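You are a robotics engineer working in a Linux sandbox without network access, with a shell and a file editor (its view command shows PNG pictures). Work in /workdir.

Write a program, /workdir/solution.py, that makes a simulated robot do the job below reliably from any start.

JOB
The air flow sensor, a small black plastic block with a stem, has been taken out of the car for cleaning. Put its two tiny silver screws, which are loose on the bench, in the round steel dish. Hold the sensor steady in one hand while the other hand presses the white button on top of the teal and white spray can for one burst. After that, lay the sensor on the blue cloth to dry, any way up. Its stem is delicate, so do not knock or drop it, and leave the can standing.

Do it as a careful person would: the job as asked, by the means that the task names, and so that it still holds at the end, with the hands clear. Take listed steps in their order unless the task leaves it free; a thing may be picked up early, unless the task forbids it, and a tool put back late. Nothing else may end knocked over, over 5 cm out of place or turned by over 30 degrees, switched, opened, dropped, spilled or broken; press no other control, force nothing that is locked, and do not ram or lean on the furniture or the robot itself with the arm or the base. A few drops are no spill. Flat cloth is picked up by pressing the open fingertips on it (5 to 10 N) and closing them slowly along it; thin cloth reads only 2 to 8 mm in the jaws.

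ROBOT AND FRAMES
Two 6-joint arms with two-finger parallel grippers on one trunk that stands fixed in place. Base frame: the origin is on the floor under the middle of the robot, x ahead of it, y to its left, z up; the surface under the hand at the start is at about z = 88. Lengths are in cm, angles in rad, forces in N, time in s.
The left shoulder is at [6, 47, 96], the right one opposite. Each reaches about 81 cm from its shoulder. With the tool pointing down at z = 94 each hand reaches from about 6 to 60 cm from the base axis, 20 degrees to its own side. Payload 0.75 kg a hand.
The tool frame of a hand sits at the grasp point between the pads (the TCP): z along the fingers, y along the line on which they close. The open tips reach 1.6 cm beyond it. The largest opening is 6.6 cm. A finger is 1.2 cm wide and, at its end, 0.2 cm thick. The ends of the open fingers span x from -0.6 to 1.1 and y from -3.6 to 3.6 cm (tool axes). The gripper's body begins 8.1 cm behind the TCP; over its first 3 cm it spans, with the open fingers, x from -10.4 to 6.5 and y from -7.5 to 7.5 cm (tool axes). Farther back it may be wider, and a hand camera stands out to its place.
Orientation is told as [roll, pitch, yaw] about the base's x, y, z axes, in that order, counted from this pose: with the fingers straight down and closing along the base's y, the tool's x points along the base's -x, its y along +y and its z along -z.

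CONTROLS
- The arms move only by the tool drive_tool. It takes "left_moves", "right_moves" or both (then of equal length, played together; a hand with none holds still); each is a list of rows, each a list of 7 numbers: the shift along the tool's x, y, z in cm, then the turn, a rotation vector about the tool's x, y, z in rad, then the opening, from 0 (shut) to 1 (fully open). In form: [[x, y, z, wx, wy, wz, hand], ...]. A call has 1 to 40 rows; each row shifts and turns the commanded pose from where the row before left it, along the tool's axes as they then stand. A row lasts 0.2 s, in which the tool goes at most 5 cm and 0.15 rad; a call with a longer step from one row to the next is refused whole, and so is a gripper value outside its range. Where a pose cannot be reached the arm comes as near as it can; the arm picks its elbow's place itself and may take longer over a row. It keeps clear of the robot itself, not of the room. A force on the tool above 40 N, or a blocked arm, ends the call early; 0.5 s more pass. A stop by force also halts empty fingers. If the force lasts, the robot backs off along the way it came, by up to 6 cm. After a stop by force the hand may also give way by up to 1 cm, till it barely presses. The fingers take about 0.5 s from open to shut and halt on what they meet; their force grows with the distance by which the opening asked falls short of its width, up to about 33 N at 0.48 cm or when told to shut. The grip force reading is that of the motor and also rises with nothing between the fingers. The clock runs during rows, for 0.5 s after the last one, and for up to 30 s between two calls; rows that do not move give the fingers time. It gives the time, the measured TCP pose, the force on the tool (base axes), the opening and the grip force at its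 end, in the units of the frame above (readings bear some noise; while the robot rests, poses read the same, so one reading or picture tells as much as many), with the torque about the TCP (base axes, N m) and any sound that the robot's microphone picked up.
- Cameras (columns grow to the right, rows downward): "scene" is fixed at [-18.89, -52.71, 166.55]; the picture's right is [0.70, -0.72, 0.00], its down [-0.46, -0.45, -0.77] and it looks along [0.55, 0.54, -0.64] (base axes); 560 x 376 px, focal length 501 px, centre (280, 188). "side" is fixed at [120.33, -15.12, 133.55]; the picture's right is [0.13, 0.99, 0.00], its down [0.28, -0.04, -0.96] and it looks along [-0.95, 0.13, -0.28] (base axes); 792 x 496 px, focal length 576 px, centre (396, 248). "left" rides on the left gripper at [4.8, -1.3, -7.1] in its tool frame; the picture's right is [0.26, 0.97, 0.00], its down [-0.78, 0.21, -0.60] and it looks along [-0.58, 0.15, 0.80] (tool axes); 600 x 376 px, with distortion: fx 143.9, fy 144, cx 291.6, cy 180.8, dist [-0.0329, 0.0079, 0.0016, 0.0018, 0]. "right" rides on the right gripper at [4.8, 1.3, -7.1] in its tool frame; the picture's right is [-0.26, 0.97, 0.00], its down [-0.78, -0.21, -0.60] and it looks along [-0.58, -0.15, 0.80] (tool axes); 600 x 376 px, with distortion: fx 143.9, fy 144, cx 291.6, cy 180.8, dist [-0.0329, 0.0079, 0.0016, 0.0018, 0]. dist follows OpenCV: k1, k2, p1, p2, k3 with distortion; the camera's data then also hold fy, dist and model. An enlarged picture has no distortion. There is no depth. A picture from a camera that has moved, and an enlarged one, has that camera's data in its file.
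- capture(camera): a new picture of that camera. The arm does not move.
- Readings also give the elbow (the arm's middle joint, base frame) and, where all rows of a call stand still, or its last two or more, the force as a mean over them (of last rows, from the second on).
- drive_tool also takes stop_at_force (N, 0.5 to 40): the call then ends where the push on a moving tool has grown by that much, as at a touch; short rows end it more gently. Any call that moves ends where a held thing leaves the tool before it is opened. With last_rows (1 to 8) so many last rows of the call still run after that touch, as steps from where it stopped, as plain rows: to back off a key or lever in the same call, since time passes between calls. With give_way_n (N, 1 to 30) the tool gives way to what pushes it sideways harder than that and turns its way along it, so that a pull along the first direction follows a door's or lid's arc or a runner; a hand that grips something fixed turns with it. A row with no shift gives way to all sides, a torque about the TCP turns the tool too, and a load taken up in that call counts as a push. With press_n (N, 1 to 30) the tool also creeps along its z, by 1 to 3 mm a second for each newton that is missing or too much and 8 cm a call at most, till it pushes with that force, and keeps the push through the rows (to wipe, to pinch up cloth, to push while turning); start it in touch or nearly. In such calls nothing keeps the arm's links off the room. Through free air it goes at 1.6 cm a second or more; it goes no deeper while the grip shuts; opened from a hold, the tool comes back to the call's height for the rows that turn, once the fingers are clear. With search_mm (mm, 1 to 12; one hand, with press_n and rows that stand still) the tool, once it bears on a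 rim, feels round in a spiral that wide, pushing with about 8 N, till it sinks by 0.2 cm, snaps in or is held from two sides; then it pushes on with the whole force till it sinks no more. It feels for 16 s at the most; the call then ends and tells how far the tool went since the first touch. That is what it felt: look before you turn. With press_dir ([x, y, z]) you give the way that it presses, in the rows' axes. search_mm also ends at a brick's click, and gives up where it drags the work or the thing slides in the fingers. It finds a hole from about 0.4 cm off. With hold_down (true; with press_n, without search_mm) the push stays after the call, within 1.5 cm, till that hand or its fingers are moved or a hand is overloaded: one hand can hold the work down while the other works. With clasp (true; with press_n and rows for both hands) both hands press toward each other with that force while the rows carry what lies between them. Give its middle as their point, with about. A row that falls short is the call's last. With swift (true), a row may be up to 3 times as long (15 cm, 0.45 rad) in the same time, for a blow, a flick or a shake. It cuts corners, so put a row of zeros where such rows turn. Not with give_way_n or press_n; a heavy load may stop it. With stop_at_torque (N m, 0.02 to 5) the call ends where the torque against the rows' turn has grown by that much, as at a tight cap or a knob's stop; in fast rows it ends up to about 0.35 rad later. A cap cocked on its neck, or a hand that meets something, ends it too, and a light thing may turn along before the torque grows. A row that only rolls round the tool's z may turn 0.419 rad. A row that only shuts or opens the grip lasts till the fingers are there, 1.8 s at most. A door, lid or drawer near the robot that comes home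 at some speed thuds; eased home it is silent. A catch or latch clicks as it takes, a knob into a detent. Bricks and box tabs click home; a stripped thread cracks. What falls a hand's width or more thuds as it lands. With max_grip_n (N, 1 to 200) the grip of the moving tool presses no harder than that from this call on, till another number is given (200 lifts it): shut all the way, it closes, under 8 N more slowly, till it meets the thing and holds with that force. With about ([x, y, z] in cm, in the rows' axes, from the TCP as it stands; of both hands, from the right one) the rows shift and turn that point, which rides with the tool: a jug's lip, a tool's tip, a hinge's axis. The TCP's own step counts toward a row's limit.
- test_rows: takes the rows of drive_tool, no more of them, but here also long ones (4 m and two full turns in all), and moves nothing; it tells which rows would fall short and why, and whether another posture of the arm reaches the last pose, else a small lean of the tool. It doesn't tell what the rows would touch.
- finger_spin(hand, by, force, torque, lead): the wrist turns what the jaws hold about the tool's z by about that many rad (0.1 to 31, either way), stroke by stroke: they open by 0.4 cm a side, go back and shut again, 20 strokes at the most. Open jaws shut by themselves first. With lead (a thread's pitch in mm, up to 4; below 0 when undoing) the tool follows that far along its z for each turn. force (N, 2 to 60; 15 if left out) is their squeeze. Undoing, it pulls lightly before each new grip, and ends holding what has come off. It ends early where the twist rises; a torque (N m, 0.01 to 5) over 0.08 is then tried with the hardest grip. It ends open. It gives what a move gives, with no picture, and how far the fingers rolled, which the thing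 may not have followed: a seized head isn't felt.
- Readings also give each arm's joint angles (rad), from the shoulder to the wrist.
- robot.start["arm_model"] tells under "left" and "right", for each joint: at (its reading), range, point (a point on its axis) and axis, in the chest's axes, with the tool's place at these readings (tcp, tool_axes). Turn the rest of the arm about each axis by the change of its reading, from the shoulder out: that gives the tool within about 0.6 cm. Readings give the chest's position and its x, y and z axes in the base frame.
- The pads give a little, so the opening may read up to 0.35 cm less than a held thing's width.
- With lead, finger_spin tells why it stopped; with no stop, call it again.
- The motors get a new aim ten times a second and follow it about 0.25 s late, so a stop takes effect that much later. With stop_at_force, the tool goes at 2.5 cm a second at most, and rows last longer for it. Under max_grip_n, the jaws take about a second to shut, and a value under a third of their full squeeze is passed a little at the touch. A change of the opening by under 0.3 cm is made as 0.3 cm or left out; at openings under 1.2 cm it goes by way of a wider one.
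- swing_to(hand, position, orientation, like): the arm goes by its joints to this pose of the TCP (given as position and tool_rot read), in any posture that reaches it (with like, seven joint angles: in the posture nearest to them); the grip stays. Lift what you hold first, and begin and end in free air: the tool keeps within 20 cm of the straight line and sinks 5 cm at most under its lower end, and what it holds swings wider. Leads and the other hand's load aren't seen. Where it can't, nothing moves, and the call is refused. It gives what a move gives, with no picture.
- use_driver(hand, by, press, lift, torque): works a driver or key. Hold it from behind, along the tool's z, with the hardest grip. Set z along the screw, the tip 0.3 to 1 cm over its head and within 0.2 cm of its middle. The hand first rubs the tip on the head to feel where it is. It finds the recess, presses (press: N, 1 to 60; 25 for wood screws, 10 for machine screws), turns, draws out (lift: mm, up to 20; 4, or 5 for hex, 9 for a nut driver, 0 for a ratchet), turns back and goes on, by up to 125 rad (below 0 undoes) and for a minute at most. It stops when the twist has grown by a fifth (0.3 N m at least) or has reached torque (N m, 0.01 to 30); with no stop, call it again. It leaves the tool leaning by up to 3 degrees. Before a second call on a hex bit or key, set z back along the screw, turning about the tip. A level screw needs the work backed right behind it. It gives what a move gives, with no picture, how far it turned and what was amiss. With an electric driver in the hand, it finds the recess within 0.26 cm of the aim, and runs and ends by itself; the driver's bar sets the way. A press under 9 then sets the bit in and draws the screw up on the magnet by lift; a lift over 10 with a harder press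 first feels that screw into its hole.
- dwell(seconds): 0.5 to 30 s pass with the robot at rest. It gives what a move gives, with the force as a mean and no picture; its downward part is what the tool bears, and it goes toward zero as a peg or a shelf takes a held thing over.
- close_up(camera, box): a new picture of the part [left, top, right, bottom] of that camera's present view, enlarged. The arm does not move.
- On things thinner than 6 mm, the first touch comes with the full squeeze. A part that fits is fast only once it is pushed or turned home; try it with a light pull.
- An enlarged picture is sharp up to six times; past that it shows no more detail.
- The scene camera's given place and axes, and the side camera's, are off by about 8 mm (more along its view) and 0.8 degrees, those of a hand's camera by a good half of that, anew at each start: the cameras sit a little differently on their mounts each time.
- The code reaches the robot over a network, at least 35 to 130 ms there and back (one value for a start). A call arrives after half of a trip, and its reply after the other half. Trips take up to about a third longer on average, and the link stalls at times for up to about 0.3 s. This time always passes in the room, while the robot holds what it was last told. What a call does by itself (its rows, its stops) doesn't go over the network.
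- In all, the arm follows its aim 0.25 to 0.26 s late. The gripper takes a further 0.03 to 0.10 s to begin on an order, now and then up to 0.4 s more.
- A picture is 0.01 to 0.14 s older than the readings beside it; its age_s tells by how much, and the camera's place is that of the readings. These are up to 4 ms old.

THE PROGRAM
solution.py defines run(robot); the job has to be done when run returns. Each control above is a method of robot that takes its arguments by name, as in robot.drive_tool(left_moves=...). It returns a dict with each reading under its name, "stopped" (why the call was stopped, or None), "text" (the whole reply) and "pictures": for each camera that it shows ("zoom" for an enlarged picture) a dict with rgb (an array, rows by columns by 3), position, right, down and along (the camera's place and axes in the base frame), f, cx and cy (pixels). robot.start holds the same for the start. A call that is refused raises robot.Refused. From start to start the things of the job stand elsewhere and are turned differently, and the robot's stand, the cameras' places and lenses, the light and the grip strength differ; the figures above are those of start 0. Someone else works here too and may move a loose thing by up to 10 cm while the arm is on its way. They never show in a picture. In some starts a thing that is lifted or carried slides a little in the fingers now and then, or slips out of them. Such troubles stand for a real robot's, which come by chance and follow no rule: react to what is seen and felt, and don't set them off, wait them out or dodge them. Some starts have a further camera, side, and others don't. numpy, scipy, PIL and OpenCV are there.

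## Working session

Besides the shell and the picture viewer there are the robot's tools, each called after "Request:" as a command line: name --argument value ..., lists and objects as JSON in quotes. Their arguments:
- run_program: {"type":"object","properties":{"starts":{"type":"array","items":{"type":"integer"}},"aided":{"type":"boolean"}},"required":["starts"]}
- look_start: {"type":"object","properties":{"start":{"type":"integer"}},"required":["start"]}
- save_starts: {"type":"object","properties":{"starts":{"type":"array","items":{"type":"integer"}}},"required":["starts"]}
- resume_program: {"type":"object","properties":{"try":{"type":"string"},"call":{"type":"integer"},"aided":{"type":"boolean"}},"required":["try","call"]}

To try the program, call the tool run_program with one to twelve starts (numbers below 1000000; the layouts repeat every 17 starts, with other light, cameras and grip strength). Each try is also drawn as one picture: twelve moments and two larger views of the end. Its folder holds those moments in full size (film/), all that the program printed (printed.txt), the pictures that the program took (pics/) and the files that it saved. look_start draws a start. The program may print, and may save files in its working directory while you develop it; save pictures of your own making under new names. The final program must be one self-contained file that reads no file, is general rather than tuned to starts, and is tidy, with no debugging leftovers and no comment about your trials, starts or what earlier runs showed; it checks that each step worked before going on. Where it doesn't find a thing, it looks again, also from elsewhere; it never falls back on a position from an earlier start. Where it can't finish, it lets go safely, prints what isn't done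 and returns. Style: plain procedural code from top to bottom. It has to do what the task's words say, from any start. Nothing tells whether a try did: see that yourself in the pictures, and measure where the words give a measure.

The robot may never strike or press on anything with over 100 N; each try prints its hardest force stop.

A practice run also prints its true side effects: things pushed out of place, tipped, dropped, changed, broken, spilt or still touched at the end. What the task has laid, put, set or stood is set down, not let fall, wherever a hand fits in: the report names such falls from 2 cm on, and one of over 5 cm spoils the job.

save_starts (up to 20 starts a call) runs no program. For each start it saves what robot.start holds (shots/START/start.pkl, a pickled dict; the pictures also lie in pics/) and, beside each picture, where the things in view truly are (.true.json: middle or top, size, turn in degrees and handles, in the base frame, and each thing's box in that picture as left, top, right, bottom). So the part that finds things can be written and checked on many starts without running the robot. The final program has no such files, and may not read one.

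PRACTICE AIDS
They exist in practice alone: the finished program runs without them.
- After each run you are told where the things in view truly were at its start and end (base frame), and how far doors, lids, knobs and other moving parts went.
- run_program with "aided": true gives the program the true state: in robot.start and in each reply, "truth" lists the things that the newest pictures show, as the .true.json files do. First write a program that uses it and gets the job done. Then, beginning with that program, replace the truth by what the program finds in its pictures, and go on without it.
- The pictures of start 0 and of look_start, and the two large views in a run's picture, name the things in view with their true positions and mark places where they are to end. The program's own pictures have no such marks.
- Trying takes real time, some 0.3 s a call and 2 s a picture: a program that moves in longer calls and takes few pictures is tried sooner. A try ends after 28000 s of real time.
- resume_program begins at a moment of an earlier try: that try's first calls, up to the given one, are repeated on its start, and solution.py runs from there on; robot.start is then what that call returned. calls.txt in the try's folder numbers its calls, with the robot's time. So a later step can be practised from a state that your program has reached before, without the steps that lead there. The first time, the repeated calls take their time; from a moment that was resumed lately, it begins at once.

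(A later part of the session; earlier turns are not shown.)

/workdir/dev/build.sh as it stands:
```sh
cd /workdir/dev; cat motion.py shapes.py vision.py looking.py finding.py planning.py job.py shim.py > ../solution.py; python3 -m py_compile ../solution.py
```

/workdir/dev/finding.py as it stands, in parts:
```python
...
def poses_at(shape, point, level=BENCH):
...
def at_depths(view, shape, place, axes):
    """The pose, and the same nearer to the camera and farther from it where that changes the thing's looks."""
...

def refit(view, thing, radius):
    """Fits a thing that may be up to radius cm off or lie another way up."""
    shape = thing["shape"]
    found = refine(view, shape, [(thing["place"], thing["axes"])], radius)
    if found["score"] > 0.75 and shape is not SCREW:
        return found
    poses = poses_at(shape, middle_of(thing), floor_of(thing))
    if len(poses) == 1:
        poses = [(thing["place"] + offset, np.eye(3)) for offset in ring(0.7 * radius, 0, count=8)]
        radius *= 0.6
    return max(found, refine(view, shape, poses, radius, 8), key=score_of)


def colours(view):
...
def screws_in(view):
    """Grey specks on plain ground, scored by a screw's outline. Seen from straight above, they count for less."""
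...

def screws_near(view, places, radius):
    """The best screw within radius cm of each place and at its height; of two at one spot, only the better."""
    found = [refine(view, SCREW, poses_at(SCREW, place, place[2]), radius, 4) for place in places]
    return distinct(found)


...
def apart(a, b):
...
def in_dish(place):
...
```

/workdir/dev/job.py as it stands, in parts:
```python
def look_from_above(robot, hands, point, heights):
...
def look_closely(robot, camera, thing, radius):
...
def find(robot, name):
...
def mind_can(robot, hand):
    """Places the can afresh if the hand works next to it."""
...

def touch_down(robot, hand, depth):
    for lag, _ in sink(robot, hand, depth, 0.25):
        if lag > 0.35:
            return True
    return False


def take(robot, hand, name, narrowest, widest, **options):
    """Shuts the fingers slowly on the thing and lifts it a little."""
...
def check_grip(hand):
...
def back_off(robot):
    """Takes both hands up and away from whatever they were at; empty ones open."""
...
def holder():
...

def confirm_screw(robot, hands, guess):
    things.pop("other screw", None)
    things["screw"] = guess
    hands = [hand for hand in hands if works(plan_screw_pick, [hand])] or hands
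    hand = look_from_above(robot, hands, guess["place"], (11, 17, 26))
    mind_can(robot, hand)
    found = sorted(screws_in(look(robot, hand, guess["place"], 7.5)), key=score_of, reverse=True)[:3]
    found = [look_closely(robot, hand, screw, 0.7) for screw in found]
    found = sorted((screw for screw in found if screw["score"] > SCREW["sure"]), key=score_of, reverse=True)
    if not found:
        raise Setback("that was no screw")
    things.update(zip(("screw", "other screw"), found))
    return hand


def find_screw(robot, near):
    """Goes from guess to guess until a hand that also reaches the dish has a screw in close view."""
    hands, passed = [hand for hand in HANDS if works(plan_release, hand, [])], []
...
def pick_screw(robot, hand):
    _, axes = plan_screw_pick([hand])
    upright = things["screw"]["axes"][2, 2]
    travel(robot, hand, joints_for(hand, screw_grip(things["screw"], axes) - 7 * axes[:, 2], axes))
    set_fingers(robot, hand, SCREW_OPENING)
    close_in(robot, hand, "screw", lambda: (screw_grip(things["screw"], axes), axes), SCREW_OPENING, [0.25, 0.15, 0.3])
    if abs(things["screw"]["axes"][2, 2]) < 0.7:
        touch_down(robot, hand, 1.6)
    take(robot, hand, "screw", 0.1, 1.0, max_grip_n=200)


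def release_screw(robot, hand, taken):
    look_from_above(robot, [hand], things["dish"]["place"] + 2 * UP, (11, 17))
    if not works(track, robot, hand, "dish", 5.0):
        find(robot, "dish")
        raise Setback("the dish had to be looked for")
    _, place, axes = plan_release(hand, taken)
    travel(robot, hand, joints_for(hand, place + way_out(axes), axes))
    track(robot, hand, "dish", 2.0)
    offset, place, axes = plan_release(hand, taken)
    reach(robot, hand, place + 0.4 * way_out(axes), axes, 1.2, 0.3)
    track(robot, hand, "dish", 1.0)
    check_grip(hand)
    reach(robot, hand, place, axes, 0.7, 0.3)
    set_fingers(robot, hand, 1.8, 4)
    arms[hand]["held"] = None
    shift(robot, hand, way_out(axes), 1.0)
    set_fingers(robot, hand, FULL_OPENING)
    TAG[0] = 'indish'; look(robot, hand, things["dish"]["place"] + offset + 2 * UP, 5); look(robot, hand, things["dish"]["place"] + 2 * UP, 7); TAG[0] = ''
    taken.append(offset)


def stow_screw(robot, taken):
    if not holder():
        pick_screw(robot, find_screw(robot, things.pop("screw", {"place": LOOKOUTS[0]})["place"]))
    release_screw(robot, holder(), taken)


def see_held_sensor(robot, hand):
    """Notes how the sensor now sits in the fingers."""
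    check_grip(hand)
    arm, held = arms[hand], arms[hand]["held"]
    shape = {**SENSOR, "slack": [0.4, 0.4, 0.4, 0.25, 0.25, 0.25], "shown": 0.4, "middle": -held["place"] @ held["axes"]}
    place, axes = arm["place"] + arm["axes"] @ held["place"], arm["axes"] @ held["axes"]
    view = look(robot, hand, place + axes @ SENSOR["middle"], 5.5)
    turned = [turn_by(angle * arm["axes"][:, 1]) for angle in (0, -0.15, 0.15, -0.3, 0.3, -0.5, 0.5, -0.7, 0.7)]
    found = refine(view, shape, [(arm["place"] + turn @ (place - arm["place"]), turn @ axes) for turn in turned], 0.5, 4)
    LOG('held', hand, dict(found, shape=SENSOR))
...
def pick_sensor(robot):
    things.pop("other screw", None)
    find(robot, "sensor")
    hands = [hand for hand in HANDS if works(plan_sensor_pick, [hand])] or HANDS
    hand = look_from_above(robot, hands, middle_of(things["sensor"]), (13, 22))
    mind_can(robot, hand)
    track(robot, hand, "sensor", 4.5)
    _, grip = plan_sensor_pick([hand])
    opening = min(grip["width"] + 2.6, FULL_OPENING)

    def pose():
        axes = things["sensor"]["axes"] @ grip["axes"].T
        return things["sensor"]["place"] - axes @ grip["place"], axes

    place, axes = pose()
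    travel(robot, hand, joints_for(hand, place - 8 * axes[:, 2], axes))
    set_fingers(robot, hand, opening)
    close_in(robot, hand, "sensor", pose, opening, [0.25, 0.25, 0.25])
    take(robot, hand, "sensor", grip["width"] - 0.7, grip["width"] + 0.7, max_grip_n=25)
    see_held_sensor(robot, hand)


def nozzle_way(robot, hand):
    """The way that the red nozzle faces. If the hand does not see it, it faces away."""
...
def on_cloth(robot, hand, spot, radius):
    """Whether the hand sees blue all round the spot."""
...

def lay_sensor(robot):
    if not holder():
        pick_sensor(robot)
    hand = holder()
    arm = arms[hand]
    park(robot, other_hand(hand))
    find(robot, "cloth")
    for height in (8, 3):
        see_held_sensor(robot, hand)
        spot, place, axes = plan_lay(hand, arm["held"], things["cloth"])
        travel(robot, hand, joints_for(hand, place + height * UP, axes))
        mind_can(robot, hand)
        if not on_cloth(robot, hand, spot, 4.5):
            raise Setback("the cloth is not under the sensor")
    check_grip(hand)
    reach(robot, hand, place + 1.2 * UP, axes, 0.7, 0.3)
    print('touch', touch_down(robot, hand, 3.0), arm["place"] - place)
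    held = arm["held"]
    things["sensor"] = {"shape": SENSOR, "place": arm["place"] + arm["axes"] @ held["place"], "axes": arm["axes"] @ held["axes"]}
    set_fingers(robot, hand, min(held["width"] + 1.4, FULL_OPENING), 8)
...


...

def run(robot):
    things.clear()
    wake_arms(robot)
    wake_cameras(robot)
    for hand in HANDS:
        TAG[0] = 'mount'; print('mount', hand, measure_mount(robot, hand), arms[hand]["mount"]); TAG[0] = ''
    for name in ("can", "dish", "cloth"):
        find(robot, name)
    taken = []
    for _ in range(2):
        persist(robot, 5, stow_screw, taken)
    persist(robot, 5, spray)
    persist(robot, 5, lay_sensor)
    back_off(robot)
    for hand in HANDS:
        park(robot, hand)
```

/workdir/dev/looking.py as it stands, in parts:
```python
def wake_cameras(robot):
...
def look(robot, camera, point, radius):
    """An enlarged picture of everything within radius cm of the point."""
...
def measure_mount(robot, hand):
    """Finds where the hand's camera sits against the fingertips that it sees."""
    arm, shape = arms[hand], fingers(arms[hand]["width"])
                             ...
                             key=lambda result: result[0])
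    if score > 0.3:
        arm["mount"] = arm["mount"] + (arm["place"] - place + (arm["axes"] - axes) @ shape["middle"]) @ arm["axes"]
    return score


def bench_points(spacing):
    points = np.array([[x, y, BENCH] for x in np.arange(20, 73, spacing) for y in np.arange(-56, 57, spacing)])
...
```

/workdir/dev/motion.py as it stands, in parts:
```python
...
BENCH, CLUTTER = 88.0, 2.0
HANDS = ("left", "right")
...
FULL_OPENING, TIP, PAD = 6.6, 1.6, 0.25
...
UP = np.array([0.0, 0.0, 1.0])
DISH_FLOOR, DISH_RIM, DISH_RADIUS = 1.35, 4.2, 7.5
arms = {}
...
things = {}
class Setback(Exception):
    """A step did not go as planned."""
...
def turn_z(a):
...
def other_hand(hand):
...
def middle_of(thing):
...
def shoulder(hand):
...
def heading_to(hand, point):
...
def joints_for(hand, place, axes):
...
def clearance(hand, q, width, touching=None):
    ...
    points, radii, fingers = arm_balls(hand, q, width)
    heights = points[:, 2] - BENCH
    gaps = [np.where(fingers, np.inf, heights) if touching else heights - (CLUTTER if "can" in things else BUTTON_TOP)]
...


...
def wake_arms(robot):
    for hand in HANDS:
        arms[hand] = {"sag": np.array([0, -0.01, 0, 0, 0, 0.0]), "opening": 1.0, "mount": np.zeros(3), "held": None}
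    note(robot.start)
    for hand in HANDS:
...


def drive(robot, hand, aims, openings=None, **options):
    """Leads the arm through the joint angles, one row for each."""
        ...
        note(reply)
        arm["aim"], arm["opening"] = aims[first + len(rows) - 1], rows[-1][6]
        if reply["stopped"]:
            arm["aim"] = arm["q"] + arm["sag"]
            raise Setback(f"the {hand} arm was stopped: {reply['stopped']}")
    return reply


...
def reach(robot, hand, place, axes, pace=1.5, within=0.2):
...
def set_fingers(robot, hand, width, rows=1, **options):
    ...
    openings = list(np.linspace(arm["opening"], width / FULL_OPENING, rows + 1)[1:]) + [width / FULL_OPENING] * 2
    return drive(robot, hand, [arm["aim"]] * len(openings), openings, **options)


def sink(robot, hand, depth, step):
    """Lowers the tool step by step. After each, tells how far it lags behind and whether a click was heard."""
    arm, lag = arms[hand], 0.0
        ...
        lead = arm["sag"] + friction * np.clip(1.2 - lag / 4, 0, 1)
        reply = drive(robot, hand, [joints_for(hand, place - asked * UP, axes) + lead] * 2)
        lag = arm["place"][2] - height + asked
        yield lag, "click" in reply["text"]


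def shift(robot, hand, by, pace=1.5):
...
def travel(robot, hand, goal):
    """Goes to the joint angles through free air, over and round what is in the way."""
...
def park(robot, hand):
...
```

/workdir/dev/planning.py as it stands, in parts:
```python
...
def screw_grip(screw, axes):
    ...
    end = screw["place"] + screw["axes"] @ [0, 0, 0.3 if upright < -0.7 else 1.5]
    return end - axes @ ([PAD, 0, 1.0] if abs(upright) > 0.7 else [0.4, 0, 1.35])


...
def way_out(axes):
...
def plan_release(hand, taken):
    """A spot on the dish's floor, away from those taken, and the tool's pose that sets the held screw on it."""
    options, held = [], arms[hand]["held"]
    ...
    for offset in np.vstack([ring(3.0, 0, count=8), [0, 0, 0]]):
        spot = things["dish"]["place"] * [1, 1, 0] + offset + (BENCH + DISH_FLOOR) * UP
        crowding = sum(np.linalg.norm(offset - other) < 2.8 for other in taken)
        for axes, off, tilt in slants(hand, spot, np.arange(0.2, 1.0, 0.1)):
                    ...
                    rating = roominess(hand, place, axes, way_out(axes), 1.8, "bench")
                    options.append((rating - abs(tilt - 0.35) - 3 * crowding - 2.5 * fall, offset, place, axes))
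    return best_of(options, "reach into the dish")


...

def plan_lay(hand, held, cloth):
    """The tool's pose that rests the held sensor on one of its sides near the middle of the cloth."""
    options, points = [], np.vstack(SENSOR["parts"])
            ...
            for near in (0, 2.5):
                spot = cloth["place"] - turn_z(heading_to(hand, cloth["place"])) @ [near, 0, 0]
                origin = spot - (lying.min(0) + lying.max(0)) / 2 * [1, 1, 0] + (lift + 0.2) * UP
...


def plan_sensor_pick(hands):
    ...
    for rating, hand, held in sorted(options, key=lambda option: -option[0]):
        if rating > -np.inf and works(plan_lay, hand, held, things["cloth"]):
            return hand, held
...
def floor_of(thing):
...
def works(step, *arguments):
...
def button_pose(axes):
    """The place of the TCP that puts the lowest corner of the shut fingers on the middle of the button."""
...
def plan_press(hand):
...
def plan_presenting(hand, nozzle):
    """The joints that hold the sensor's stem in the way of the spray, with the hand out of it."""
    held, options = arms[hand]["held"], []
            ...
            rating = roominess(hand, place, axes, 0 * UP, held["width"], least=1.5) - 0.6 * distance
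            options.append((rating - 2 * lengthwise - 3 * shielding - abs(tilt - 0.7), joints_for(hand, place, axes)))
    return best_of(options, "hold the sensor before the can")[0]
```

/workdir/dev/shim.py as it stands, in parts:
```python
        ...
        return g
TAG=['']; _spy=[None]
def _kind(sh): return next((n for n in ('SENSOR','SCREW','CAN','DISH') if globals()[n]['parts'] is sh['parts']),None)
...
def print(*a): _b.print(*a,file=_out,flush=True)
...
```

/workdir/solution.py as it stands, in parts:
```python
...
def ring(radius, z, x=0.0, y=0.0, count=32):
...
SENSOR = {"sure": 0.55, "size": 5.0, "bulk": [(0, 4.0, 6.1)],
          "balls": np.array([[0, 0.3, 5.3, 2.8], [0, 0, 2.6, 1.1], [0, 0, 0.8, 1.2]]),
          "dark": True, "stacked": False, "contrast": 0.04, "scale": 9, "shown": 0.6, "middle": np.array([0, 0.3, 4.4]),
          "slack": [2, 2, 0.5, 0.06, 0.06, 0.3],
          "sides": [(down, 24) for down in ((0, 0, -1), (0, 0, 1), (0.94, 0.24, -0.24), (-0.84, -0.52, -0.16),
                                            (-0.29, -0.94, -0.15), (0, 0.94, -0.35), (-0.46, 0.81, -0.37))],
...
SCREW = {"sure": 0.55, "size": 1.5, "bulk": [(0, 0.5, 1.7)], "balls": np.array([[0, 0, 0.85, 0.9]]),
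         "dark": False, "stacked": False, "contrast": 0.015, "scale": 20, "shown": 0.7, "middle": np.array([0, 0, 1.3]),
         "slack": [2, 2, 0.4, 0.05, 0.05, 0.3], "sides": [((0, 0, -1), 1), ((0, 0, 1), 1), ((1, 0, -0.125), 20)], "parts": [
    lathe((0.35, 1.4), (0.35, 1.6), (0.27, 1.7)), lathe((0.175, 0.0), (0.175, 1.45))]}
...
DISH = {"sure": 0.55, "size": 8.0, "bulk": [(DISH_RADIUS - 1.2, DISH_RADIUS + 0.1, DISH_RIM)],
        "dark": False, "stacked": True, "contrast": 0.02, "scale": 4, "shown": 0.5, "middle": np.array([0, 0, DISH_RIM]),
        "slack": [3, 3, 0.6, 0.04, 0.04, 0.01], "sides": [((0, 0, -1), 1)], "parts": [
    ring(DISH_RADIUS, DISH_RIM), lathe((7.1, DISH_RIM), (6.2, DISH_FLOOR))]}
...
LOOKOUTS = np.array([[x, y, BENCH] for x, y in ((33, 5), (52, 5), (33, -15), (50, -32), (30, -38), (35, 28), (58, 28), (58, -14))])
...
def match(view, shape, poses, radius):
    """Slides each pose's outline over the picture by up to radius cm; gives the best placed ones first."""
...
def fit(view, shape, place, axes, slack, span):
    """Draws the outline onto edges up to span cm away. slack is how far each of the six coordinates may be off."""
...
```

View /workdir/dev/m.png

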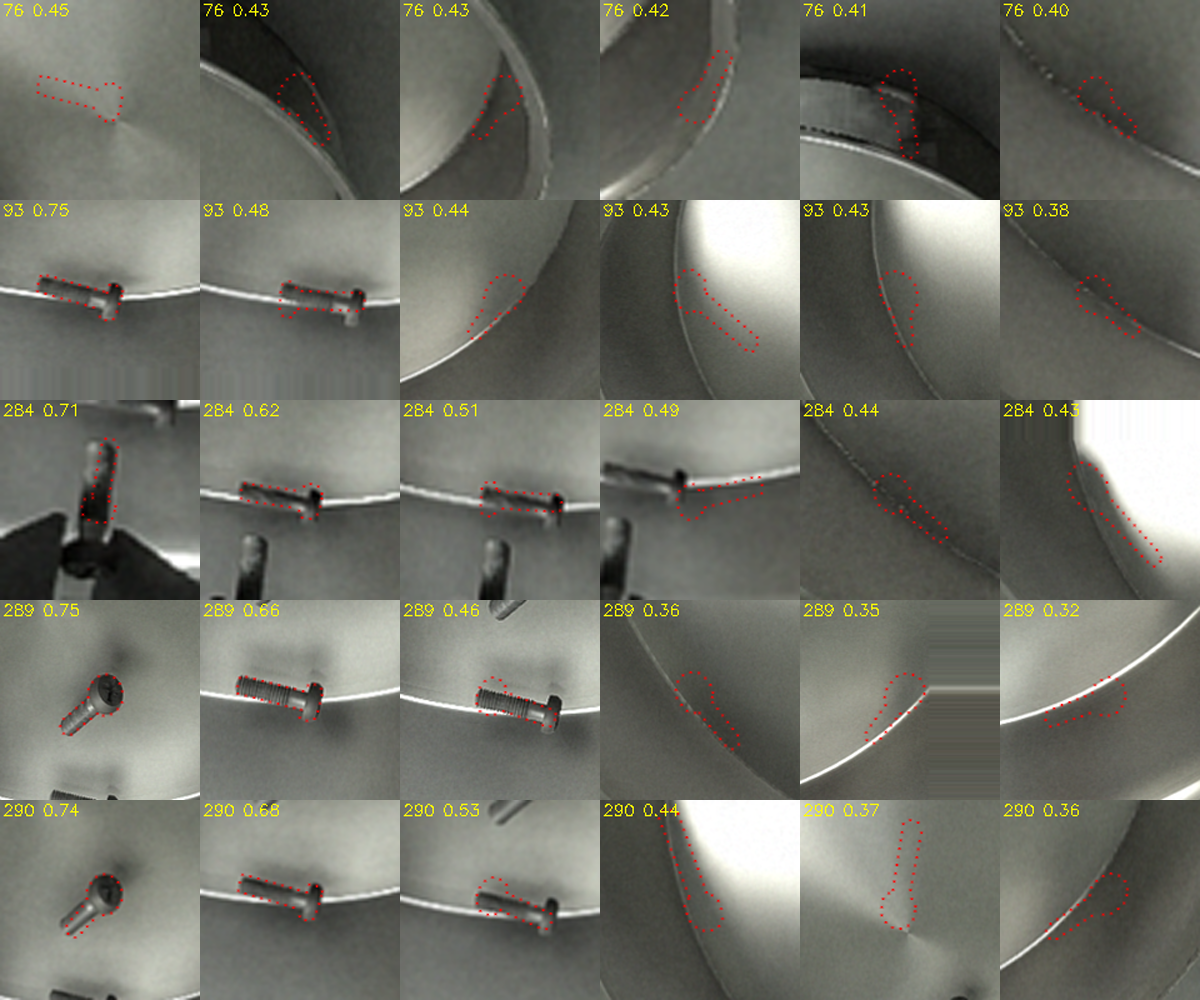

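```bash
cd /workdir/dev && cat > ed.py <<'E'
def sub(f,old,new):
    s=open(f).read(); assert s.count(old)==1,(f,old,s.count(old)); open(f,'w').write(s.replace(old,new))
def fn(f,name,new):
    import re
    s=open(f).read(); a=s.index('def '+name+'('); m=re.search(r'\n\n\n(?=\S)',s[a:]); b=a+m.start()+1 if m else len(s)
    if not new: s=s[:a]+s[b+2:]
    else: s=s[:a]+new.strip('\n')+'\n'+s[b:]
    open(f,'w').write(s)
E
python3 - <<'E'
from ed import *
fn('finding.py','refine','''
def settle(view, shape, place, axes, height):
    """The thing as fitted from this pose. It counts for less if it has to leave the height given."""
    score, place, axes = fit(view, shape, place, axes, shape["slack"], 3 / shape["scale"])
    return {"shape": shape, "score": score - 0.03 * (place[2] - height) ** 2, "place": place, "axes": axes}


def refine(view, shape, poses, radius, tries=1):
    """The best fit among the poses, each of which may be up to radius cm off."""
    results = []
    for _, rough, axes in match(view, shape, poses, radius)[:tries]:
        start = match(view, shape, at_depths(view, shape, rough, axes), min(radius, 1.5))[0][1]
        results.append(settle(view, shape, start, axes, rough[2]))
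    return max(results, key=score_of)
''')
fn('finding.py','refit','''
def refit(view, thing, radius):
    """Fits a thing that may be up to radius cm off or lie another way up."""
    shape, pose = thing["shape"], (thing["place"], thing["axes"])
    found = max(settle(view, shape, *pose, pose[0][2]), refine(view, shape, [pose], radius), key=score_of)
    if found["score"] > 0.75 and shape is not SCREW:
        return found
    poses = poses_at(shape, middle_of(thing), floor_of(thing))
    if len(poses) == 1:
        poses = [(thing["place"] + offset, np.eye(3)) for offset in ring(0.7 * radius, 0, count=8)]
        radius *= 0.6
    return max(found, refine(view, shape, poses, radius, 8), key=score_of)
''')
fn('finding.py','screws_near','''
def screws_near(view, places, radius):
    """The best screw within radius cm of each place and at its height."""
    return [refine(view, SCREW, poses_at(SCREW, place, place[2]), radius, 4) for place in places]
''')
fn('finding.py','distinct','''
def distinct(screws, least):
    """The screws that score over the least, the best first; of two at one spot, only the better."""
    kept, centres = [], []
    for screw in sorted(screws, key=score_of, reverse=True):
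        centre = screw["place"] + screw["axes"] @ [0, 0, 0.85]
        if screw["score"] > least and all(apart(centre, other) > 0.55 for other in centres):
            kept.append(screw)
            centres.append(centre)
    return kept
''')
sub('motion.py','heights = points[:, 2] - BENCH','heights = points[:, 2] - arms[hand]["level"]')
sub('motion.py','''"opening": 1.0, "mount": np.zeros(3), "held": None}''','''"opening": 1.0, "mount": np.zeros(3),
                      "level": BENCH, "held": None, "clicked": False}''')
sub('motion.py','''rows[-1][6]
''','''rows[-1][6]
        arm["clicked"] |= "click" in reply["text"]
''')
sub('motion.py','''{reply['stopped']}")
    return reply
''','''{reply['stopped']}")
''')
sub('motion.py','    return drive(robot, hand, [arm["aim"]] * len','    drive(robot, hand, [arm["aim"]] * len')
sub('motion.py','''lags behind and whether a click was heard."""''','''lags behind."""''')
sub('motion.py','        reply = drive(robot, hand, [joints_for','        drive(robot, hand, [joints_for')
sub('motion.py','yield lag, "click" in reply["text"]','yield lag')
sub('planning.py','''axes @ ([PAD, 0, 1.0] if''','''axes @ ([0.2, 0, 0.85] if''')
sub('planning.py','(BENCH + DISH_FLOOR) * UP','(arms[hand]["level"] + DISH_FLOOR - 0.1) * UP')
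sub('planning.py','''                    options.append((rating - abs(tilt - 0.35) - 3 * crowding - 2.5 * fall, offset, place, axes))''','''                    options.append((rating - abs(tilt - 0.35) - 3 * crowding - 2.5 * fall, place, axes))''')
sub('planning.py','crowding = sum(np.linalg.norm(offset - other) < 2.8 for other in taken)','crowding = sum(apart(spot, middle_of(screw)) < 2.8 for screw in taken)')
sub('planning.py','away from those taken, and the tool\'s pose that sets the held screw on it.','')
sub('planning.py','"""A spot on the dish\'s floor, """','"""The tool\'s pose that sets the held screw on the dish\'s floor, away from those already there."""')
sub('planning.py','''def plan_lay(hand, held, cloth):
    """The tool's pose that rests the held sensor on one of its sides near the middle of the cloth."""''','''def plan_lay(hand, held, goal):
    """A spot near the goal, and the tool's pose that rests the held sensor there on one of its sides."""''')
sub('planning.py','spot = cloth["place"] - turn_z(heading_to(hand, cloth["place"])) @ [near, 0, 0]','spot = np.r_[goal[:2], arms[hand]["level"]] - turn_z(heading_to(hand, goal)) @ [near, 0, 0]')
sub('planning.py','works(plan_lay, hand, held, things["cloth"])','works(plan_lay, hand, held, things["cloth"]["place"])')
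sub('planning.py','''"""The joints that hold the sensor's stem''','''"""The tool's pose that holds the sensor's stem''')
sub('planning.py','abs(tilt - 0.7), joints_for(hand, place, axes)))','abs(tilt - 0.7), place, axes))')
sub('planning.py','"hold the sensor before the can")[0]','"hold the sensor before the can")')

J='job.py'
fn(J,'track','''
def track(robot, hand, name, radius):
    """Places the thing afresh, and with it the height at which this arm meets the bench."""
    found = look_closely(robot, hand, things[name], radius)
    if found["score"] < found["shape"]["sure"]:
        raise Setback(f"the {name} is not where it was seen")
    things[name] = found
    arms[hand]["level"] = np.clip(floor_of(found), BENCH - 0.5, BENCH + 1.5)
''')
fn(J,'touch_down','''
def touch_down(robot, hand, depth):
    """Lowers the tool until it bears on something, then takes the push off."""
    touched = any(lag > 0.35 for lag in sink(robot, hand, depth, 0.25))
    drive(robot, hand, [arms[hand]["q"] + arms[hand]["sag"]] * 2)
    if not touched:
        raise Setback(f"the {hand} hand did not touch down")
''')
fn(J,'take','''
def take(robot, hand, name, widths, rows, force):
    """Shuts the fingers on the thing and lifts it a little."""
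    arm, thing = arms[hand], things[name]
    set_fingers(robot, hand, 0, rows, max_grip_n=force)
    if not widths[0] < arm["width"] < widths[1]:
        raise Setback(f"the fingers did not get the {name}")
    arm["held"] = {"shape": thing["shape"], "width": arm["width"], "axes": arm["axes"].T @ thing["axes"],
                   "place": (thing["place"] - arm["place"]) @ arm["axes"], "source": (arm["place"], arm["axes"])}
    del things[name]
    shift(robot, hand, 2 * UP, 0.7)
    shift(robot, hand, way_out(arm["axes"]))
    check_grip(hand)


def let_go(robot, hand, width, way):
    """Opens the fingers slowly and draws the hand away."""
    set_fingers(robot, hand, min(width, FULL_OPENING), 4)
    arms[hand]["held"] = None
    shift(robot, hand, way, 1.0)
    set_fingers(robot, hand, FULL_OPENING)
''')
fn(J,'confirm_screw','''
def confirm_screw(robot, hands, guess):
    """Has a hand look at the guess from near by."""
    things.pop("other screw", None)
    things["screw"] = guess
    hands = [hand for hand in hands if works(plan_screw_pick, [hand])] or hands
    hand = look_from_above(robot, hands, guess["place"], (11, 17, 26))
    mind_can(robot, hand)
    view, spot = look(robot, hand, guess["place"], 7.5), np.r_[middle_of(guess)[:2], BENCH]
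    found = screws_in(view) + screws_near(view, spot + np.vstack([ring(3.0, 0, count=6), 0 * UP]), 2.0)
    found = [look_closely(robot, hand, screw, 0.7) for screw in distinct(found, 0.45)[:3] if not in_dish(screw["place"])]
    found = distinct(found, 0.6)
    if not found:
        raise Setback("that was no screw")
    things.update(zip(("screw", "other screw"), found))
    return hand
''')
sub(J,'take(robot, hand, "screw", 0.1, 1.0, max_grip_n=200)','take(robot, hand, "screw", (0.1, 1.0), 1, 200)')
sub(J,'take(robot, hand, "sensor", grip["width"] - 0.7, grip["width"] + 0.7, max_grip_n=25)','take(robot, hand, "sensor", (grip["width"] - 0.7, grip["width"] + 0.7), 7, 25)')
sub(J,'''    upright = things["screw"]["axes"][2, 2]
''','')
fn(J,'release_screw','''
def release_screw(robot, hand, taken):
    look_from_above(robot, [hand], things["dish"]["place"] + 2 * UP, (11, 17))
    if not works(track, robot, hand, "dish", 5.0):
        find(robot, "dish")
        raise Setback("the dish had to be looked for")
    place, axes = plan_release(hand, taken)
    travel(robot, hand, joints_for(hand, place + way_out(axes), axes))
    track(robot, hand, "dish", 2.0)
    place, axes = plan_release(hand, taken)
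    reach(robot, hand, place + 0.5 * way_out(axes), axes, 1.2, 0.3)
    track(robot, hand, "dish", 1.0)
    place, axes = plan_release(hand, taken)
    reach(robot, hand, place, axes, 0.7, 0.3)
    check_grip(hand)
    let_go(robot, hand, 1.8, way_out(axes))


def screws_in_dish(robot, hand, wanted):
    """The screws that show in the dish. If they are too few, the hand and then the fixed cameras take another look."""
    cells = np.vstack([ring(4.6, DISH_FLOOR, count=12), ring(1.7, DISH_FLOOR, count=4)])
    best = []
    for count, camera in enumerate([hand, hand] + [camera for camera in cameras if camera not in HANDS]):
        if count == 1:
            look_from_above(robot, [hand], things["dish"]["place"], (17, 26))
        if camera != hand:
            park(robot, hand)
        dish = look_closely(robot, camera, things["dish"], 2.5)
        if dish["score"] > DISH["sure"]:
            view = look(robot, camera, dish["place"] + DISH_FLOOR * UP, 6.5)
            found = distinct(screws_near(view, dish["place"] + cells @ dish["axes"].T, 1.5), 0.42)[:4]
            best = max(best, distinct([look_closely(robot, camera, screw, 0.6) for screw in found], 0.56), key=len)
        if len(best) >= wanted:
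            break
    return best
''')
fn(J,'stow_screw','''
def stow_screws(robot):
    """Carries screws over until two have been set down and two show in the dish. Tells whether they do."""
    taken, released, searches = [], 0, 0
    for _ in range(12):
        try:
            if not holder():
                searches += 1
                hand = find_screw(robot, things.pop("screw", {"place": LOOKOUTS[0]})["place"])
                searches = 0
                pick_screw(robot, hand)
            hand = holder()
            release_screw(robot, hand, taken)
            released += 1
            taken = screws_in_dish(robot, hand, min(released, 2))
            print('in dish', len(taken))
        except (Setback, robot.Refused) as setback:
            recover(robot, setback)
        if released >= 2 and len(taken) >= 2 or searches >= 2:
            break
    if holder():
        raise Setback("a screw could not be brought into the dish")
    if len(taken) < 2:
        taken = screws_in_dish(robot, max(HANDS, key=lambda hand: works(plan_release, hand, [])), 2)
    if len(taken) < 2 and released < 2:
        raise Setback(f"only {released} of the screws could be found and taken")
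    if len(taken) < 2:
        print("Both screws were set down in the dish, but not both could be seen there.")
''')
fn(J,'spray','''
def press_button(robot, hand):
    """Presses down until the button clicks, a little more, and comes straight back up. Gives up if the finger slides."""
    arm = arms[hand]
    start, aims = arm["place"], [arm["aim"]]
    for lag in sink(robot, hand, 13.0, 0.6):
        aims.append(arm["aim"])
        print('press', arm["place"] - start, round(lag, 2), arm["clicked"])
        for c in cameras:
            if c not in HANDS and (arm["clicked"] or BURST): TAG[0]='burst'; look(robot, c, things["can"]["place"] + [-8, 0, 18], 14); TAG[0]=''
        if arm["clicked"] or apart(arm["place"], start) > 0.8 or start[2] - arm["place"][2] > 2.4:
            break
    drive(robot, hand, [2 * aims[-1] - aims[-2]] * 2 * arm["clicked"] + aims[-1:0:-3] + aims[:1])


def spray(robot):
    if not holder():
        pick_sensor(robot)
    holding, hand = holder(), other_hand(holder())
    axes = plan_press(hand)
    travel(robot, hand, joints_for(hand, button_pose(axes) + way_out(axes) * 1.6, axes))
    if not works(track, robot, hand, "can", 5.0):
        find(robot, "can")
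        raise Setback("the can had to be looked for")
    axes = plan_press(hand)
    reach(robot, hand, button_pose(axes) + way_out(axes), axes, 1.5, 0.3)
    track(robot, hand, "can", 1.5)
    nozzle = nozzle_way(robot, hand)
    reach(robot, hand, button_pose(axes) + 1.5 * UP - 1.5 * axes[:, 2], axes, 1.0, 0.3)
    see_held_sensor(robot, holding)
    presenting = plan_presenting(holding, nozzle)
    travel(robot, holding, joints_for(holding, *presenting))
    reach(robot, holding, *presenting, 1.0, 0.3)
    track(robot, hand, "can", 1.5)
    set_fingers(robot, hand, 0)
    reach(robot, hand, button_pose(axes) + 0.9 * UP, axes, 0.7, 0.15)
    TAG[0]='shut'; look_closely(robot, hand, things["can"], 1.0); TAG[0]=''
    check_grip(holding)
    arms[hand]["clicked"] = False
    works(press_button, robot, hand)
    works(shift, robot, hand, way_out(axes))
    if not arms[hand]["clicked"]:
        raise Setback("the button did not click")
''')
fn(J,'lay_sensor','''
def set_sensor_down(robot, hand, place, axes):
    arm = arms[hand]
    reach(robot, hand, place + 1.5 * UP, axes, 0.7, 0.3)
    check_grip(hand)
    touch_down(robot, hand, 3.8)
    print('touch', arm["place"] - place)
    held = arm["held"]
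    things["sensor"] = {"shape": SENSOR, "place": arm["place"] + arm["axes"] @ held["place"], "axes": arm["axes"] @ held["axes"]}
    let_go(robot, hand, held["width"] + 1.4, UP - 8 * arm["axes"][:, 2])


def lay_sensor(robot):
    if not holder():
        pick_sensor(robot)
    hand = holder()
    park(robot, other_hand(hand))
    find(robot, "cloth")
    for height in (8, 3):
        see_held_sensor(robot, hand)
        spot, place, axes = plan_lay(hand, arms[hand]["held"], things["cloth"]["place"])
        travel(robot, hand, joints_for(hand, place + height * UP, axes))
        mind_can(robot, hand)
        if not on_cloth(robot, hand, spot, 4.5):
            raise Setback("the cloth is not under the sensor")
    set_sensor_down(robot, hand, place, axes)
    track(robot, hand, "sensor", 2.0)
    if not on_cloth(robot, hand, things["sensor"]["place"] + things["sensor"]["axes"] @ [0, 0, 3], 4.0):
        raise Setback("the sensor does not lie on the cloth")


def put_back(robot):
    """Sets whatever a hand still holds down where it came from."""
    hand = holder()
    if not hand:
        return
    held = arms[hand]["held"]
    place, axes = held["source"]
    if held["shape"] is SENSOR:
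        _, place, axes = plan_lay(hand, held, place)
    travel(robot, hand, joints_for(hand, place + 6 * UP, axes))
    if held["shape"] is SENSOR:
        set_sensor_down(robot, hand, place, axes)
    else:
        reach(robot, hand, place + 0.3 * UP, axes, 0.7, 0.3)
        let_go(robot, hand, 1.8, way_out(axes))


def survey(robot):
    """Checks both hand cameras against their fingers and finds the things that stay where they are."""
    unsure = [hand for hand in HANDS if not measure_mount(robot, hand)]
    for name in ("can", "dish", "cloth"):
        find(robot, name)
    for hand in unsure:
        for spot in sorted(LOOKOUTS, key=lambda spot: apart(spot, shoulder(hand)))[:4]:
            if works(look_from_above, robot, [hand], spot, (11, 17)) and measure_mount(robot, hand):
                break


def withdraw(robot):
    back_off(robot)
    for hand in HANDS:
        park(robot, hand)
''')
fn(J,'persist','''
def recover(robot, setback):
    print(f"Setback: {setback}.")
    back_off(robot)


def persist(robot, step, tries):
    """Tries a step until it works. Tells whether it did."""
    for _ in range(tries):
        try:
            step(robot)
            return True
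        except (Setback, robot.Refused) as setback:
            recover(robot, setback)
    return False
''')
fn(J,'run','''
def run(robot):
    things.clear()
    wake_arms(robot)
    wake_cameras(robot)
    to_do = ["putting the screws in the dish", "spraying the sensor", "laying the sensor on the cloth"]
    if persist(robot, survey, 2) and persist(robot, stow_screws, 1):
        to_do.pop(0)
        if persist(robot, spray, 6):
            to_do.pop(0)
        if (len(to_do) == 1 or holder()) and persist(robot, lay_sensor, 5):
            to_do.pop()
    if not persist(robot, put_back, 3):
        to_do.append("letting go safely")
    if not persist(robot, withdraw, 3):
        to_do.append("taking the hands clear")
    print(f"Not done: {', '.join(to_do)}." if to_do else "The job is done.")
''')
sub('looking.py','''    """Finds where the hand's camera sits against the fingertips that it sees."""''','''    """Finds where the hand's camera sits against the fingertips that it sees. Tells whether they showed clearly."""''')
sub('looking.py','''    if score > 0.3:
''','''    if score > 0.55:
''')
sub('looking.py','''    return score


def bench''','''    print('mount', hand, round(score, 2), arm["mount"])
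    return score > 0.68


def bench''')
sub('shim.py',"TAG=['']; ","BURST=True; TAG=['']; ")
E
sh build.sh; grep -n "LOG\|TAG" ../solution.py | wc -l
```

```text
9
```

Request:
run_program --starts '[0,8]' --aided true

```text
start 0: the program ran to its end; ended at 416 s after 234 calls; force stops 0; side effects: none; picture: runs/013_start0/film.png
truly, at the start (base frame, cm): cross-head screw middle [26.1, -5.8, 88.9], turned -79.0 degrees; steel parts dish middle [52.2, 12.6, 90.1], turned 128.0 degrees; cross-head screw middle [37.7, 1.0, 88.9], turned -1.0 degrees; air flow sensor middle [31.7, -29.6, 91.0], turned -43.0 degrees; spray button middle [37.0, -13.0, 107.3], slid to -0.0 (shut 0.0, open 0.3); shop cloth middle [53.0, -16.0, 88.1], its own corners [[42.1, -7.2, 88.1], [44.3, -26.9, 88.1], [64.0, -24.9, 88.3], [61.9, -5.0, 88.1]], 100% lying open; cross-head screwdriver middle [42.9, -56.8, 89.3], turned -82.0 degrees; torch middle [50.7, -58.0, 90.2], turned -78.0 degrees; sensor cleaner can middle [37.0, -13.0, 97.1], turned -90.0 degrees; data key middle [58.1, 30.0, 90.7], slid to -0.0 (shut 0.0, open 0.2); read key middle [61.1, 31.7, 90.7], slid to -0.0 (shut 0.0, open 0.2); pliers middle [62.5, -50.0, 88.8], turned 80.0 degrees; erase key middle [61.1, 28.3, 90.7], slid to -0.0 (shut 0.0, open 0.2); fault code reader middle [62.3, 30.0, 89.1], turned -90.0 degrees
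truly, at the end (base frame, cm): steel parts dish middle [52.2, 12.6, 90.1], turned 128.0 degrees; cross-head screw middle [52.8, 13.4, 89.7], turned 5.0 degrees; air flow sensor middle [55.0, -15.4, 89.6], turned 166.0 degrees; spray button middle [37.0, -13.0, 107.3], slid to -0.0 (shut 0.0, open 0.3); shop cloth middle [53.0, -16.0, 88.1], its own corners [[42.1, -7.2, 88.1], [44.3, -27.0, 88.1], [64.0, -24.9, 88.3], [61.9, -5.1, 88.1]], 100% lying open; cross-head screwdriver middle [42.9, -56.8, 89.3], turned -82.0 degrees; torch middle [50.7, -58.0, 90.2], turned -78.0 degrees; sensor cleaner can middle [37.0, -13.0, 97.1], turned -90.0 degrees; data key middle [58.1, 30.0, 90.7], slid to -0.0 (shut 0.0, open 0.2); read key middle [61.1, 31.7, 90.7], slid to -0.0 (shut 0.0, open 0.2); pliers middle [62.5, -50.0, 88.8], turned 80.0 degrees; erase key middle [61.1, 28.3, 90.7], slid to -0.0 (shut 0.0, open 0.2)
truly, parts that move: spray button slides from 0 (shut) to 3 (open) mm: -0 at the start, -0 to 2.4 on the way, -0 at the end; data key slides from 0 (shut) to 2 (open) mm: -0 at the start, -0 to -0 on the way, -0 at the end; read key slides from 0 (shut) to 2 (open) mm: -0 at the start, -0 to -0 on the way, -0 at the end; erase key slides from 0 (shut) to 2 (open) mm: -0 at the start, -0 to -0 on the way, -0 at the end

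start 8: the program ran to its end; ended at 332 s after 215 calls; force stops 0; side effects: none; picture: runs/013_start8/film.png
truly, at the start (base frame, cm): cross-head screw middle [50.0, -4.0, 88.9], turned -78.0 degrees; steel parts dish middle [66.7, 12.9, 90.1], turned -140.0 degrees; cross-head screw middle [37.2, 13.6, 88.9], turned -173.0 degrees; air flow sensor middle [54.7, -38.1, 91.0], turned 18.0 degrees; spray button middle [37.0, -13.0, 107.3], slid to -0.0 (shut 0.0, open 0.3); shop cloth middle [53.0, -16.0, 88.1], its own corners [[42.1, -7.2, 88.1], [44.3, -26.9, 88.1], [64.0, -24.9, 88.3], [61.9, -5.0, 88.1]], 100% lying open; sensor cleaner can middle [37.0, -13.0, 97.1], turned -90.0 degrees; data key middle [58.1, 30.0, 90.7], slid to -0.0 (shut 0.0, open 0.2); read key middle [61.1, 31.7, 90.7], slid to -0.0 (shut 0.0, open 0.2); cross-head screwdriver middle [60.8, -56.8, 89.3], turned -82.0 degrees; erase key middle [61.1, 28.3, 90.7], slid to -0.0 (shut 0.0, open 0.2); fault code reader middle [62.3, 30.0, 89.1], turned -90.0 degrees
truly, at the end (base frame, cm): cross-head screw middle [67.5, 10.1, 89.7], turned 142.0 degrees; steel parts dish middle [66.7, 12.9, 90.1], turned -140.0 degrees; cross-head screw middle [65.9, 13.7, 89.7], turned -129.0 degrees; air flow sensor middle [55.6, -16.2, 89.6], turned -165.0 degrees; spray button middle [37.0, -13.0, 107.3], slid to -0.0 (shut 0.0, open 0.3); shop cloth middle [53.2, -16.1, 88.1], its own corners [[42.2, -7.4, 88.1], [44.6, -27.1, 88.1], [64.3, -24.9, 88.3], [62.0, -5.1, 88.1]], 100% lying open; sensor cleaner can middle [37.0, -13.0, 97.1], turned -90.0 degrees; data key middle [58.1, 30.0, 90.7], slid to -0.0 (shut 0.0, open 0.2); read key middle [61.1, 31.7,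 90.7], slid to -0.0 (shut 0.0, open 0.2); cross-head screwdriver middle [60.8, -56.8, 89.3], turned -82.0 degrees; erase key middle [61.1, 28.3, 90.7], slid to -0.0 (shut 0.0, open 0.2)
truly, parts that move: spray button slides from 0 (shut) to 3 (open) mm: -0 at the start, -0 to 2.3 on the way, -0 at the end; data key slides from 0 (shut) to 2 (open) mm: -0 at the start, -0 to -0 on the way, -0 at the end; read key slides from 0 (shut) to 2 (open) mm: -0 at the start, -0 to -0 on the way, -0 at the end; erase key slides from 0 (shut) to 2 (open) mm: -0 at the start, -0 to -0 on the way, -0 at the end
```

```bash
cd /workdir/runs && grep -v '^press' 013_start0/dbg.txt | cut -c1-120 | sed 's/ up \[[^]]*\]//' ; grep -v '^press\|fit' 013_start8/dbg.txt | cut -c1-120| sed 's/ up \[[^]]*\]//'
```

```text
mount left 0.76 [-0.12  0.07  0.18]
mount right 0.7 [-0.36 -0.29  0.24]
[4] fit scene CAN 0.75 at [ 36.65 -15.24  88.55] err [-0.35 -2.24]
[4] found can scene CAN 0.75 at [ 36.65 -15.24  88.55] err [-0.35 -2.24]
[6] fit scene DISH 0.63 at [52.6  11.01 87.91] err [ 0.4  -1.59]
[7] fit scene DISH 0.63 at [52.6  11.   87.91] err [ 0.4 -1.6]
[8] fit scene DISH 0.63 at [52.61 11.01 87.91] err [ 0.41 -1.59]
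[10] fit side DISH 0.69 at [53.19 13.13 87.71] err [0.99 0.53]
[11] fit side DISH 0.69 at [53.18 13.13 87.71] err [0.98 0.53]
[12] fit side DISH 0.69 at [53.18 13.12 87.69] err [0.98 0.52]
[12] found dish side DISH 0.69 at [53.19 13.13 87.71] err [0.99 0.53]
[13] found cloth scene  0.94 at [ 53.66 -18.06  88.  ] up  err [ 0.66 -2.06]
[22] guess  SCREW 0.68 at [37.76 -0.86 88.  ] err [ 0.05 -1.86]
[25] fit left SCREW 0.83 at [37.88  1.34 87.93] err [0.17 0.33]
[26] fit left SCREW 0.45 at [43.76 -6.57 88.15] err [ 5.22 -7.6 ]
[29] fit left SCREW 0.80 at [37.94  1.25 87.9 ] err [0.23 0.24]
[31] fit left SCREW 0.85 at [37.93  1.14 87.88] err [0.23 0.13]
[34] fit left SCREW 0.87 at [37.94  1.07 87.92] err [0.24 0.05]
[39] fit left DISH 0.78 at [52.3  12.96 87.89] err [0.1  0.36]
[41] fit left DISH 0.83 at [52.28 13.09 88.06] err [0.08 0.49]
[45] fit left DISH 0.80 at [52.24 12.94 88.04] err [0.04 0.34]
[50] fit left DISH 0.81 at [52.22 13.06 88.04] err [0.02 0.46]
[52] fit left SCREW 0.77 at [52.17 13.4  89.42] err [0.14 0.34]
in dish 1
[62] guess  SCREW 0.74 at [25.86 -7.72 88.  ] err [-0.24 -1.92]
[65] fit left SCREW 0.84 at [26.4  -5.5  87.93] err [0.29 0.3 ]
[66] fit left SCREW 0.37 at [21.47 -8.08 88.17] err [-4.55 -1.44]
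[69] fit left SCREW 0.87 at [26.35 -5.53 87.88] err [0.25 0.26]
[71] fit left SCREW 0.87 at [26.33 -5.7  87.86] err [0.23 0.09]
[72] fit left CAN 0.03 at [ 38.13 -14.62  88.43] err [ 1.13 -1.62]
[74] fit left SCREW 0.87 at [26.3  -5.82 87.86] err [ 0.2  -0.03]
[79] fit left DISH 0.74 at [52.34 12.94 87.79] err [0.14 0.34]
[81] fit left DISH 0.83 at [52.21 12.93 88.  ] err [0.01 0.33]
[85] fit left DISH 0.68 at [52.18 12.76 87.95] err [-0.02  0.16]
[93] fit left DISH 0.82 at [52.21 12.92 88.  ] err [0.01 0.32]
[95] fit left SCREW 0.73 at [52.16 13.29 89.34] err [0.13 0.23]
[96] fit left SCREW 0.60 at [54.28 11.15 89.42] err [0.06 0.28]
[97] fit left SCREW 0.39 at [51.72  7.06 89.52] err [-2.89 -4.3 ]
in dish 2
[100] fit scene SENSOR 0.75 at [ 31.49 -32.01  88.26] err [-0.16 -2.24]
[101] fit scene SENSOR 0.27 at [43.01 -8.33 88.84] err [10.93 18.29]
[102] fit scene SENSOR 0.32 at [61.53 32.58 88.79] err [28.64 59.44]
[102] found sensor scene SENSOR 0.75 at [ 31.49 -32.01  88.26] err [-0.16 -2.24]
[104] fit right SENSOR 0.75 at [ 33.4  -29.31  87.74] err [1.63 0.46]
[107] fit right SENSOR 0.77 at [ 31.77 -28.54  87.03] err [0.15 1.13]
[109] fit right SENSOR 0.68 at [ 31.68 -28.58  87.18] err [0.08 1.06]
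[110] fit right CAN 0.18 at [ 36.64 -12.73  88.62] err [-0.36  0.27]
[113] fit right SENSOR 0.60 at [ 31.6  -28.64  87.22] err [-0.02  1.01]
Setback: the fingers did not get the sensor.
[120] fit scene SENSOR 0.57 at [ 29.43 -32.65  88.8 ] err [-0.17 -2.33]
[121] fit scene SENSOR 0.27 at [43.01 -8.33 88.82] err [10.43 20.39]
[122] fit scene SENSOR 0.33 at [61.54 32.57 88.79] err [28.15 61.54]
[124] fit side SENSOR 0.54 at [ 30.25 -29.96  88.03] err [0.63 0.42]
[125] fit side SENSOR 0.43 at [ 44.99 -54.29  88.84] err [ 13.8  -25.41]
[126] fit side SENSOR 0.33 at [67.98 26.51 88.67] err [38.14 59.95]
[129] fit right SENSOR 0.55 at [ 31.21 -30.55  88.69] err [ 1.64 -0.05]
[130] fit right SENSOR 0.35 at [ 75.31 -21.34  88.79] err [41.99  7.59]
[131] fit right SENSOR 0.30 at [18.33  3.25 87.78] err [-14.23  35.05]
[134] fit right SENSOR 0.54 at [ 31.84 -29.37  88.77] err [2.26 1.03]
[135] fit right SENSOR 0.31 at [ 69.54 -50.95  88.49] err [ 34.53 -20.28]
[136] fit right SENSOR 0.35 at [ 75.32 -29.36  94.08] err [43.01  2.1 ]
[139] fit right SENSOR 0.38 at [53.67 16.24 88.75] err [19.52 45.7 ]
[140] fit right SENSOR 0.31 at [ 71.1  -32.23  88.83] err [39.09  2.47]
[141] fit right SENSOR 0.25 at [ 59.26 -12.65  89.84] err [27.77 16.16]
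[144] fit right SENSOR 0.31 at [53.72 31.9  88.82] err [21.12 60.64]
[145] fit right SENSOR 0.26 at [ 71.71 -32.41  88.88] err [40.28  2.19]
[146] fit right SENSOR 0.29 at [65.18  2.1  89.07] err [32.68 33.94]
[146] found sensor right SENSOR 0.57 at [ 29.43 -32.65  88.8 ] err [-0.17 -2.33]
[148] fit right SENSOR 0.59 at [ 30.72 -30.5   88.55] err [1.19 0.  ]
[151] fit right SENSOR 0.73 at [ 29.75 -30.76  86.79] err [ 0.09 -0.34]
[153] fit right SENSOR 0.80 at [ 29.65 -30.75  86.94] err [-0.01 -0.33]
[156] fit right SENSOR 0.80 at [ 29.53 -30.75  87.11] err [-0.13 -0.31]
[160] held right SENSOR 0.76 at [ 30.72 -32.7   96.67] err [-0.11 -0.18]
[162] fit left CAN 0.36 at [ 38.36 -13.35  86.83] err [ 1.36 -0.35]
[165] fit scene CAN 0.75 at [ 36.66 -15.24  88.55] err [-0.34 -2.24]
[165] found can scene CAN 0.75 at [ 36.66 -15.24  88.55] err [-0.34 -2.24]
Setback: the can had to be looked for.
[167] fit left CAN 0.59 at [ 37.21 -12.94  87.59] err [0.21 0.06]
[170] fit left CAN 0.73 at [ 37.25 -12.8   87.67] err [0.25 0.2 ]
nozzle [-1.   -0.08  0.  ] 1.624606747191479
[174] held right SENSOR 0.77 at [ 30.7  -32.68  96.81] err [-0.12 -0.24]
[180] fit left CAN 0.75 at [ 37.1  -12.69  87.73] err [0.1  0.31]
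[183] fit left CAN 0.68 at [ 37.09 -12.74  87.8 ] err [0.09 0.26]
  [202] t=368.7 ['heard: click'] None persist>spray>works>press_button>sink>drive
[209] found cloth side  0.94 at [ 54.11 -15.53  88.  ] up  err [1.11 0.47]
[210] held right SENSOR 0.67 at [ 25.37 -12.04 106.85] err [-0.31  0.76]
blue 35 0.9142857142857143
[213] held right SENSOR 0.69 at [ 54.92 -12.47  96.17] err [-0.39  0.42]
blue 42 1.0
touch [ 0.13  0.25 -0.39]
[230] fit right SENSOR 0.73 at [ 55.56 -12.35  87.67] err [-0.07  0.23]
blue 60 1.0
The job is done.
END calls 234 time 416.4 cpu 162
mount left 0.71 [ 0.23 -0.23 -0.44]
mount right 0.85 [ 0.38 -0.41 -0.13]
[4] found can scene CAN 0.78 at [ 38.56 -13.79  87.04] err [ 1.56 -0.79]
[8] found dish scene DISH 0.88 at [68.1  12.37 87.38] err [ 1.4  -0.53]
[9] found cloth scene  0.91 at [ 54.74 -16.6   88.  ] up  err [ 1.74 -0.6 ]
[26] guess  SCREW 0.89 at [37.91 13.93 88.  ] err [0.71 0.33]
in dish 1
[75] guess  SCREW 0.65 at [ 20.15 -56.64  88.17] err [-29.05 -52.38]
[79] guess  SCREW 0.65 at [51.17 -5.71 88.16] err [ 1.67 -2.38]
in dish 2
[117] found sensor scene SENSOR 0.83 at [ 56.49 -38.87  87.88] err [ 1.75 -0.5 ]
[131] held right SENSOR 0.70 at [ 52.23 -39.25  97.36] err [ 0.22 -0.12]
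nozzle [-1.   -0.06  0.  ] 1.6233094160172676
[140] held right SENSOR 0.72 at [ 52.32 -39.23  97.41] err [0.32 0.01]
  [182] t=277.3 ['heard: click'] None persist>spray>works>press_button>sink>drive
[188] found cloth scene  0.91 at [ 54.74 -16.6   88.  ] up  err [ 1.74 -0.6 ]
[189] held right SENSOR 0.79 at [ 25.71 -12.8  107.  ] err [-0.25  0.34]
blue 31 1.0
[193] held right SENSOR 0.77 at [ 57.34 -13.77  97.48] err [ 0.06 -0.07]
blue 37 0.9459459459459459
touch [ 0.13 -0.01 -0.37]
blue 57 1.0
The job is done.
END calls 215 time 331.4 cpu 111
```

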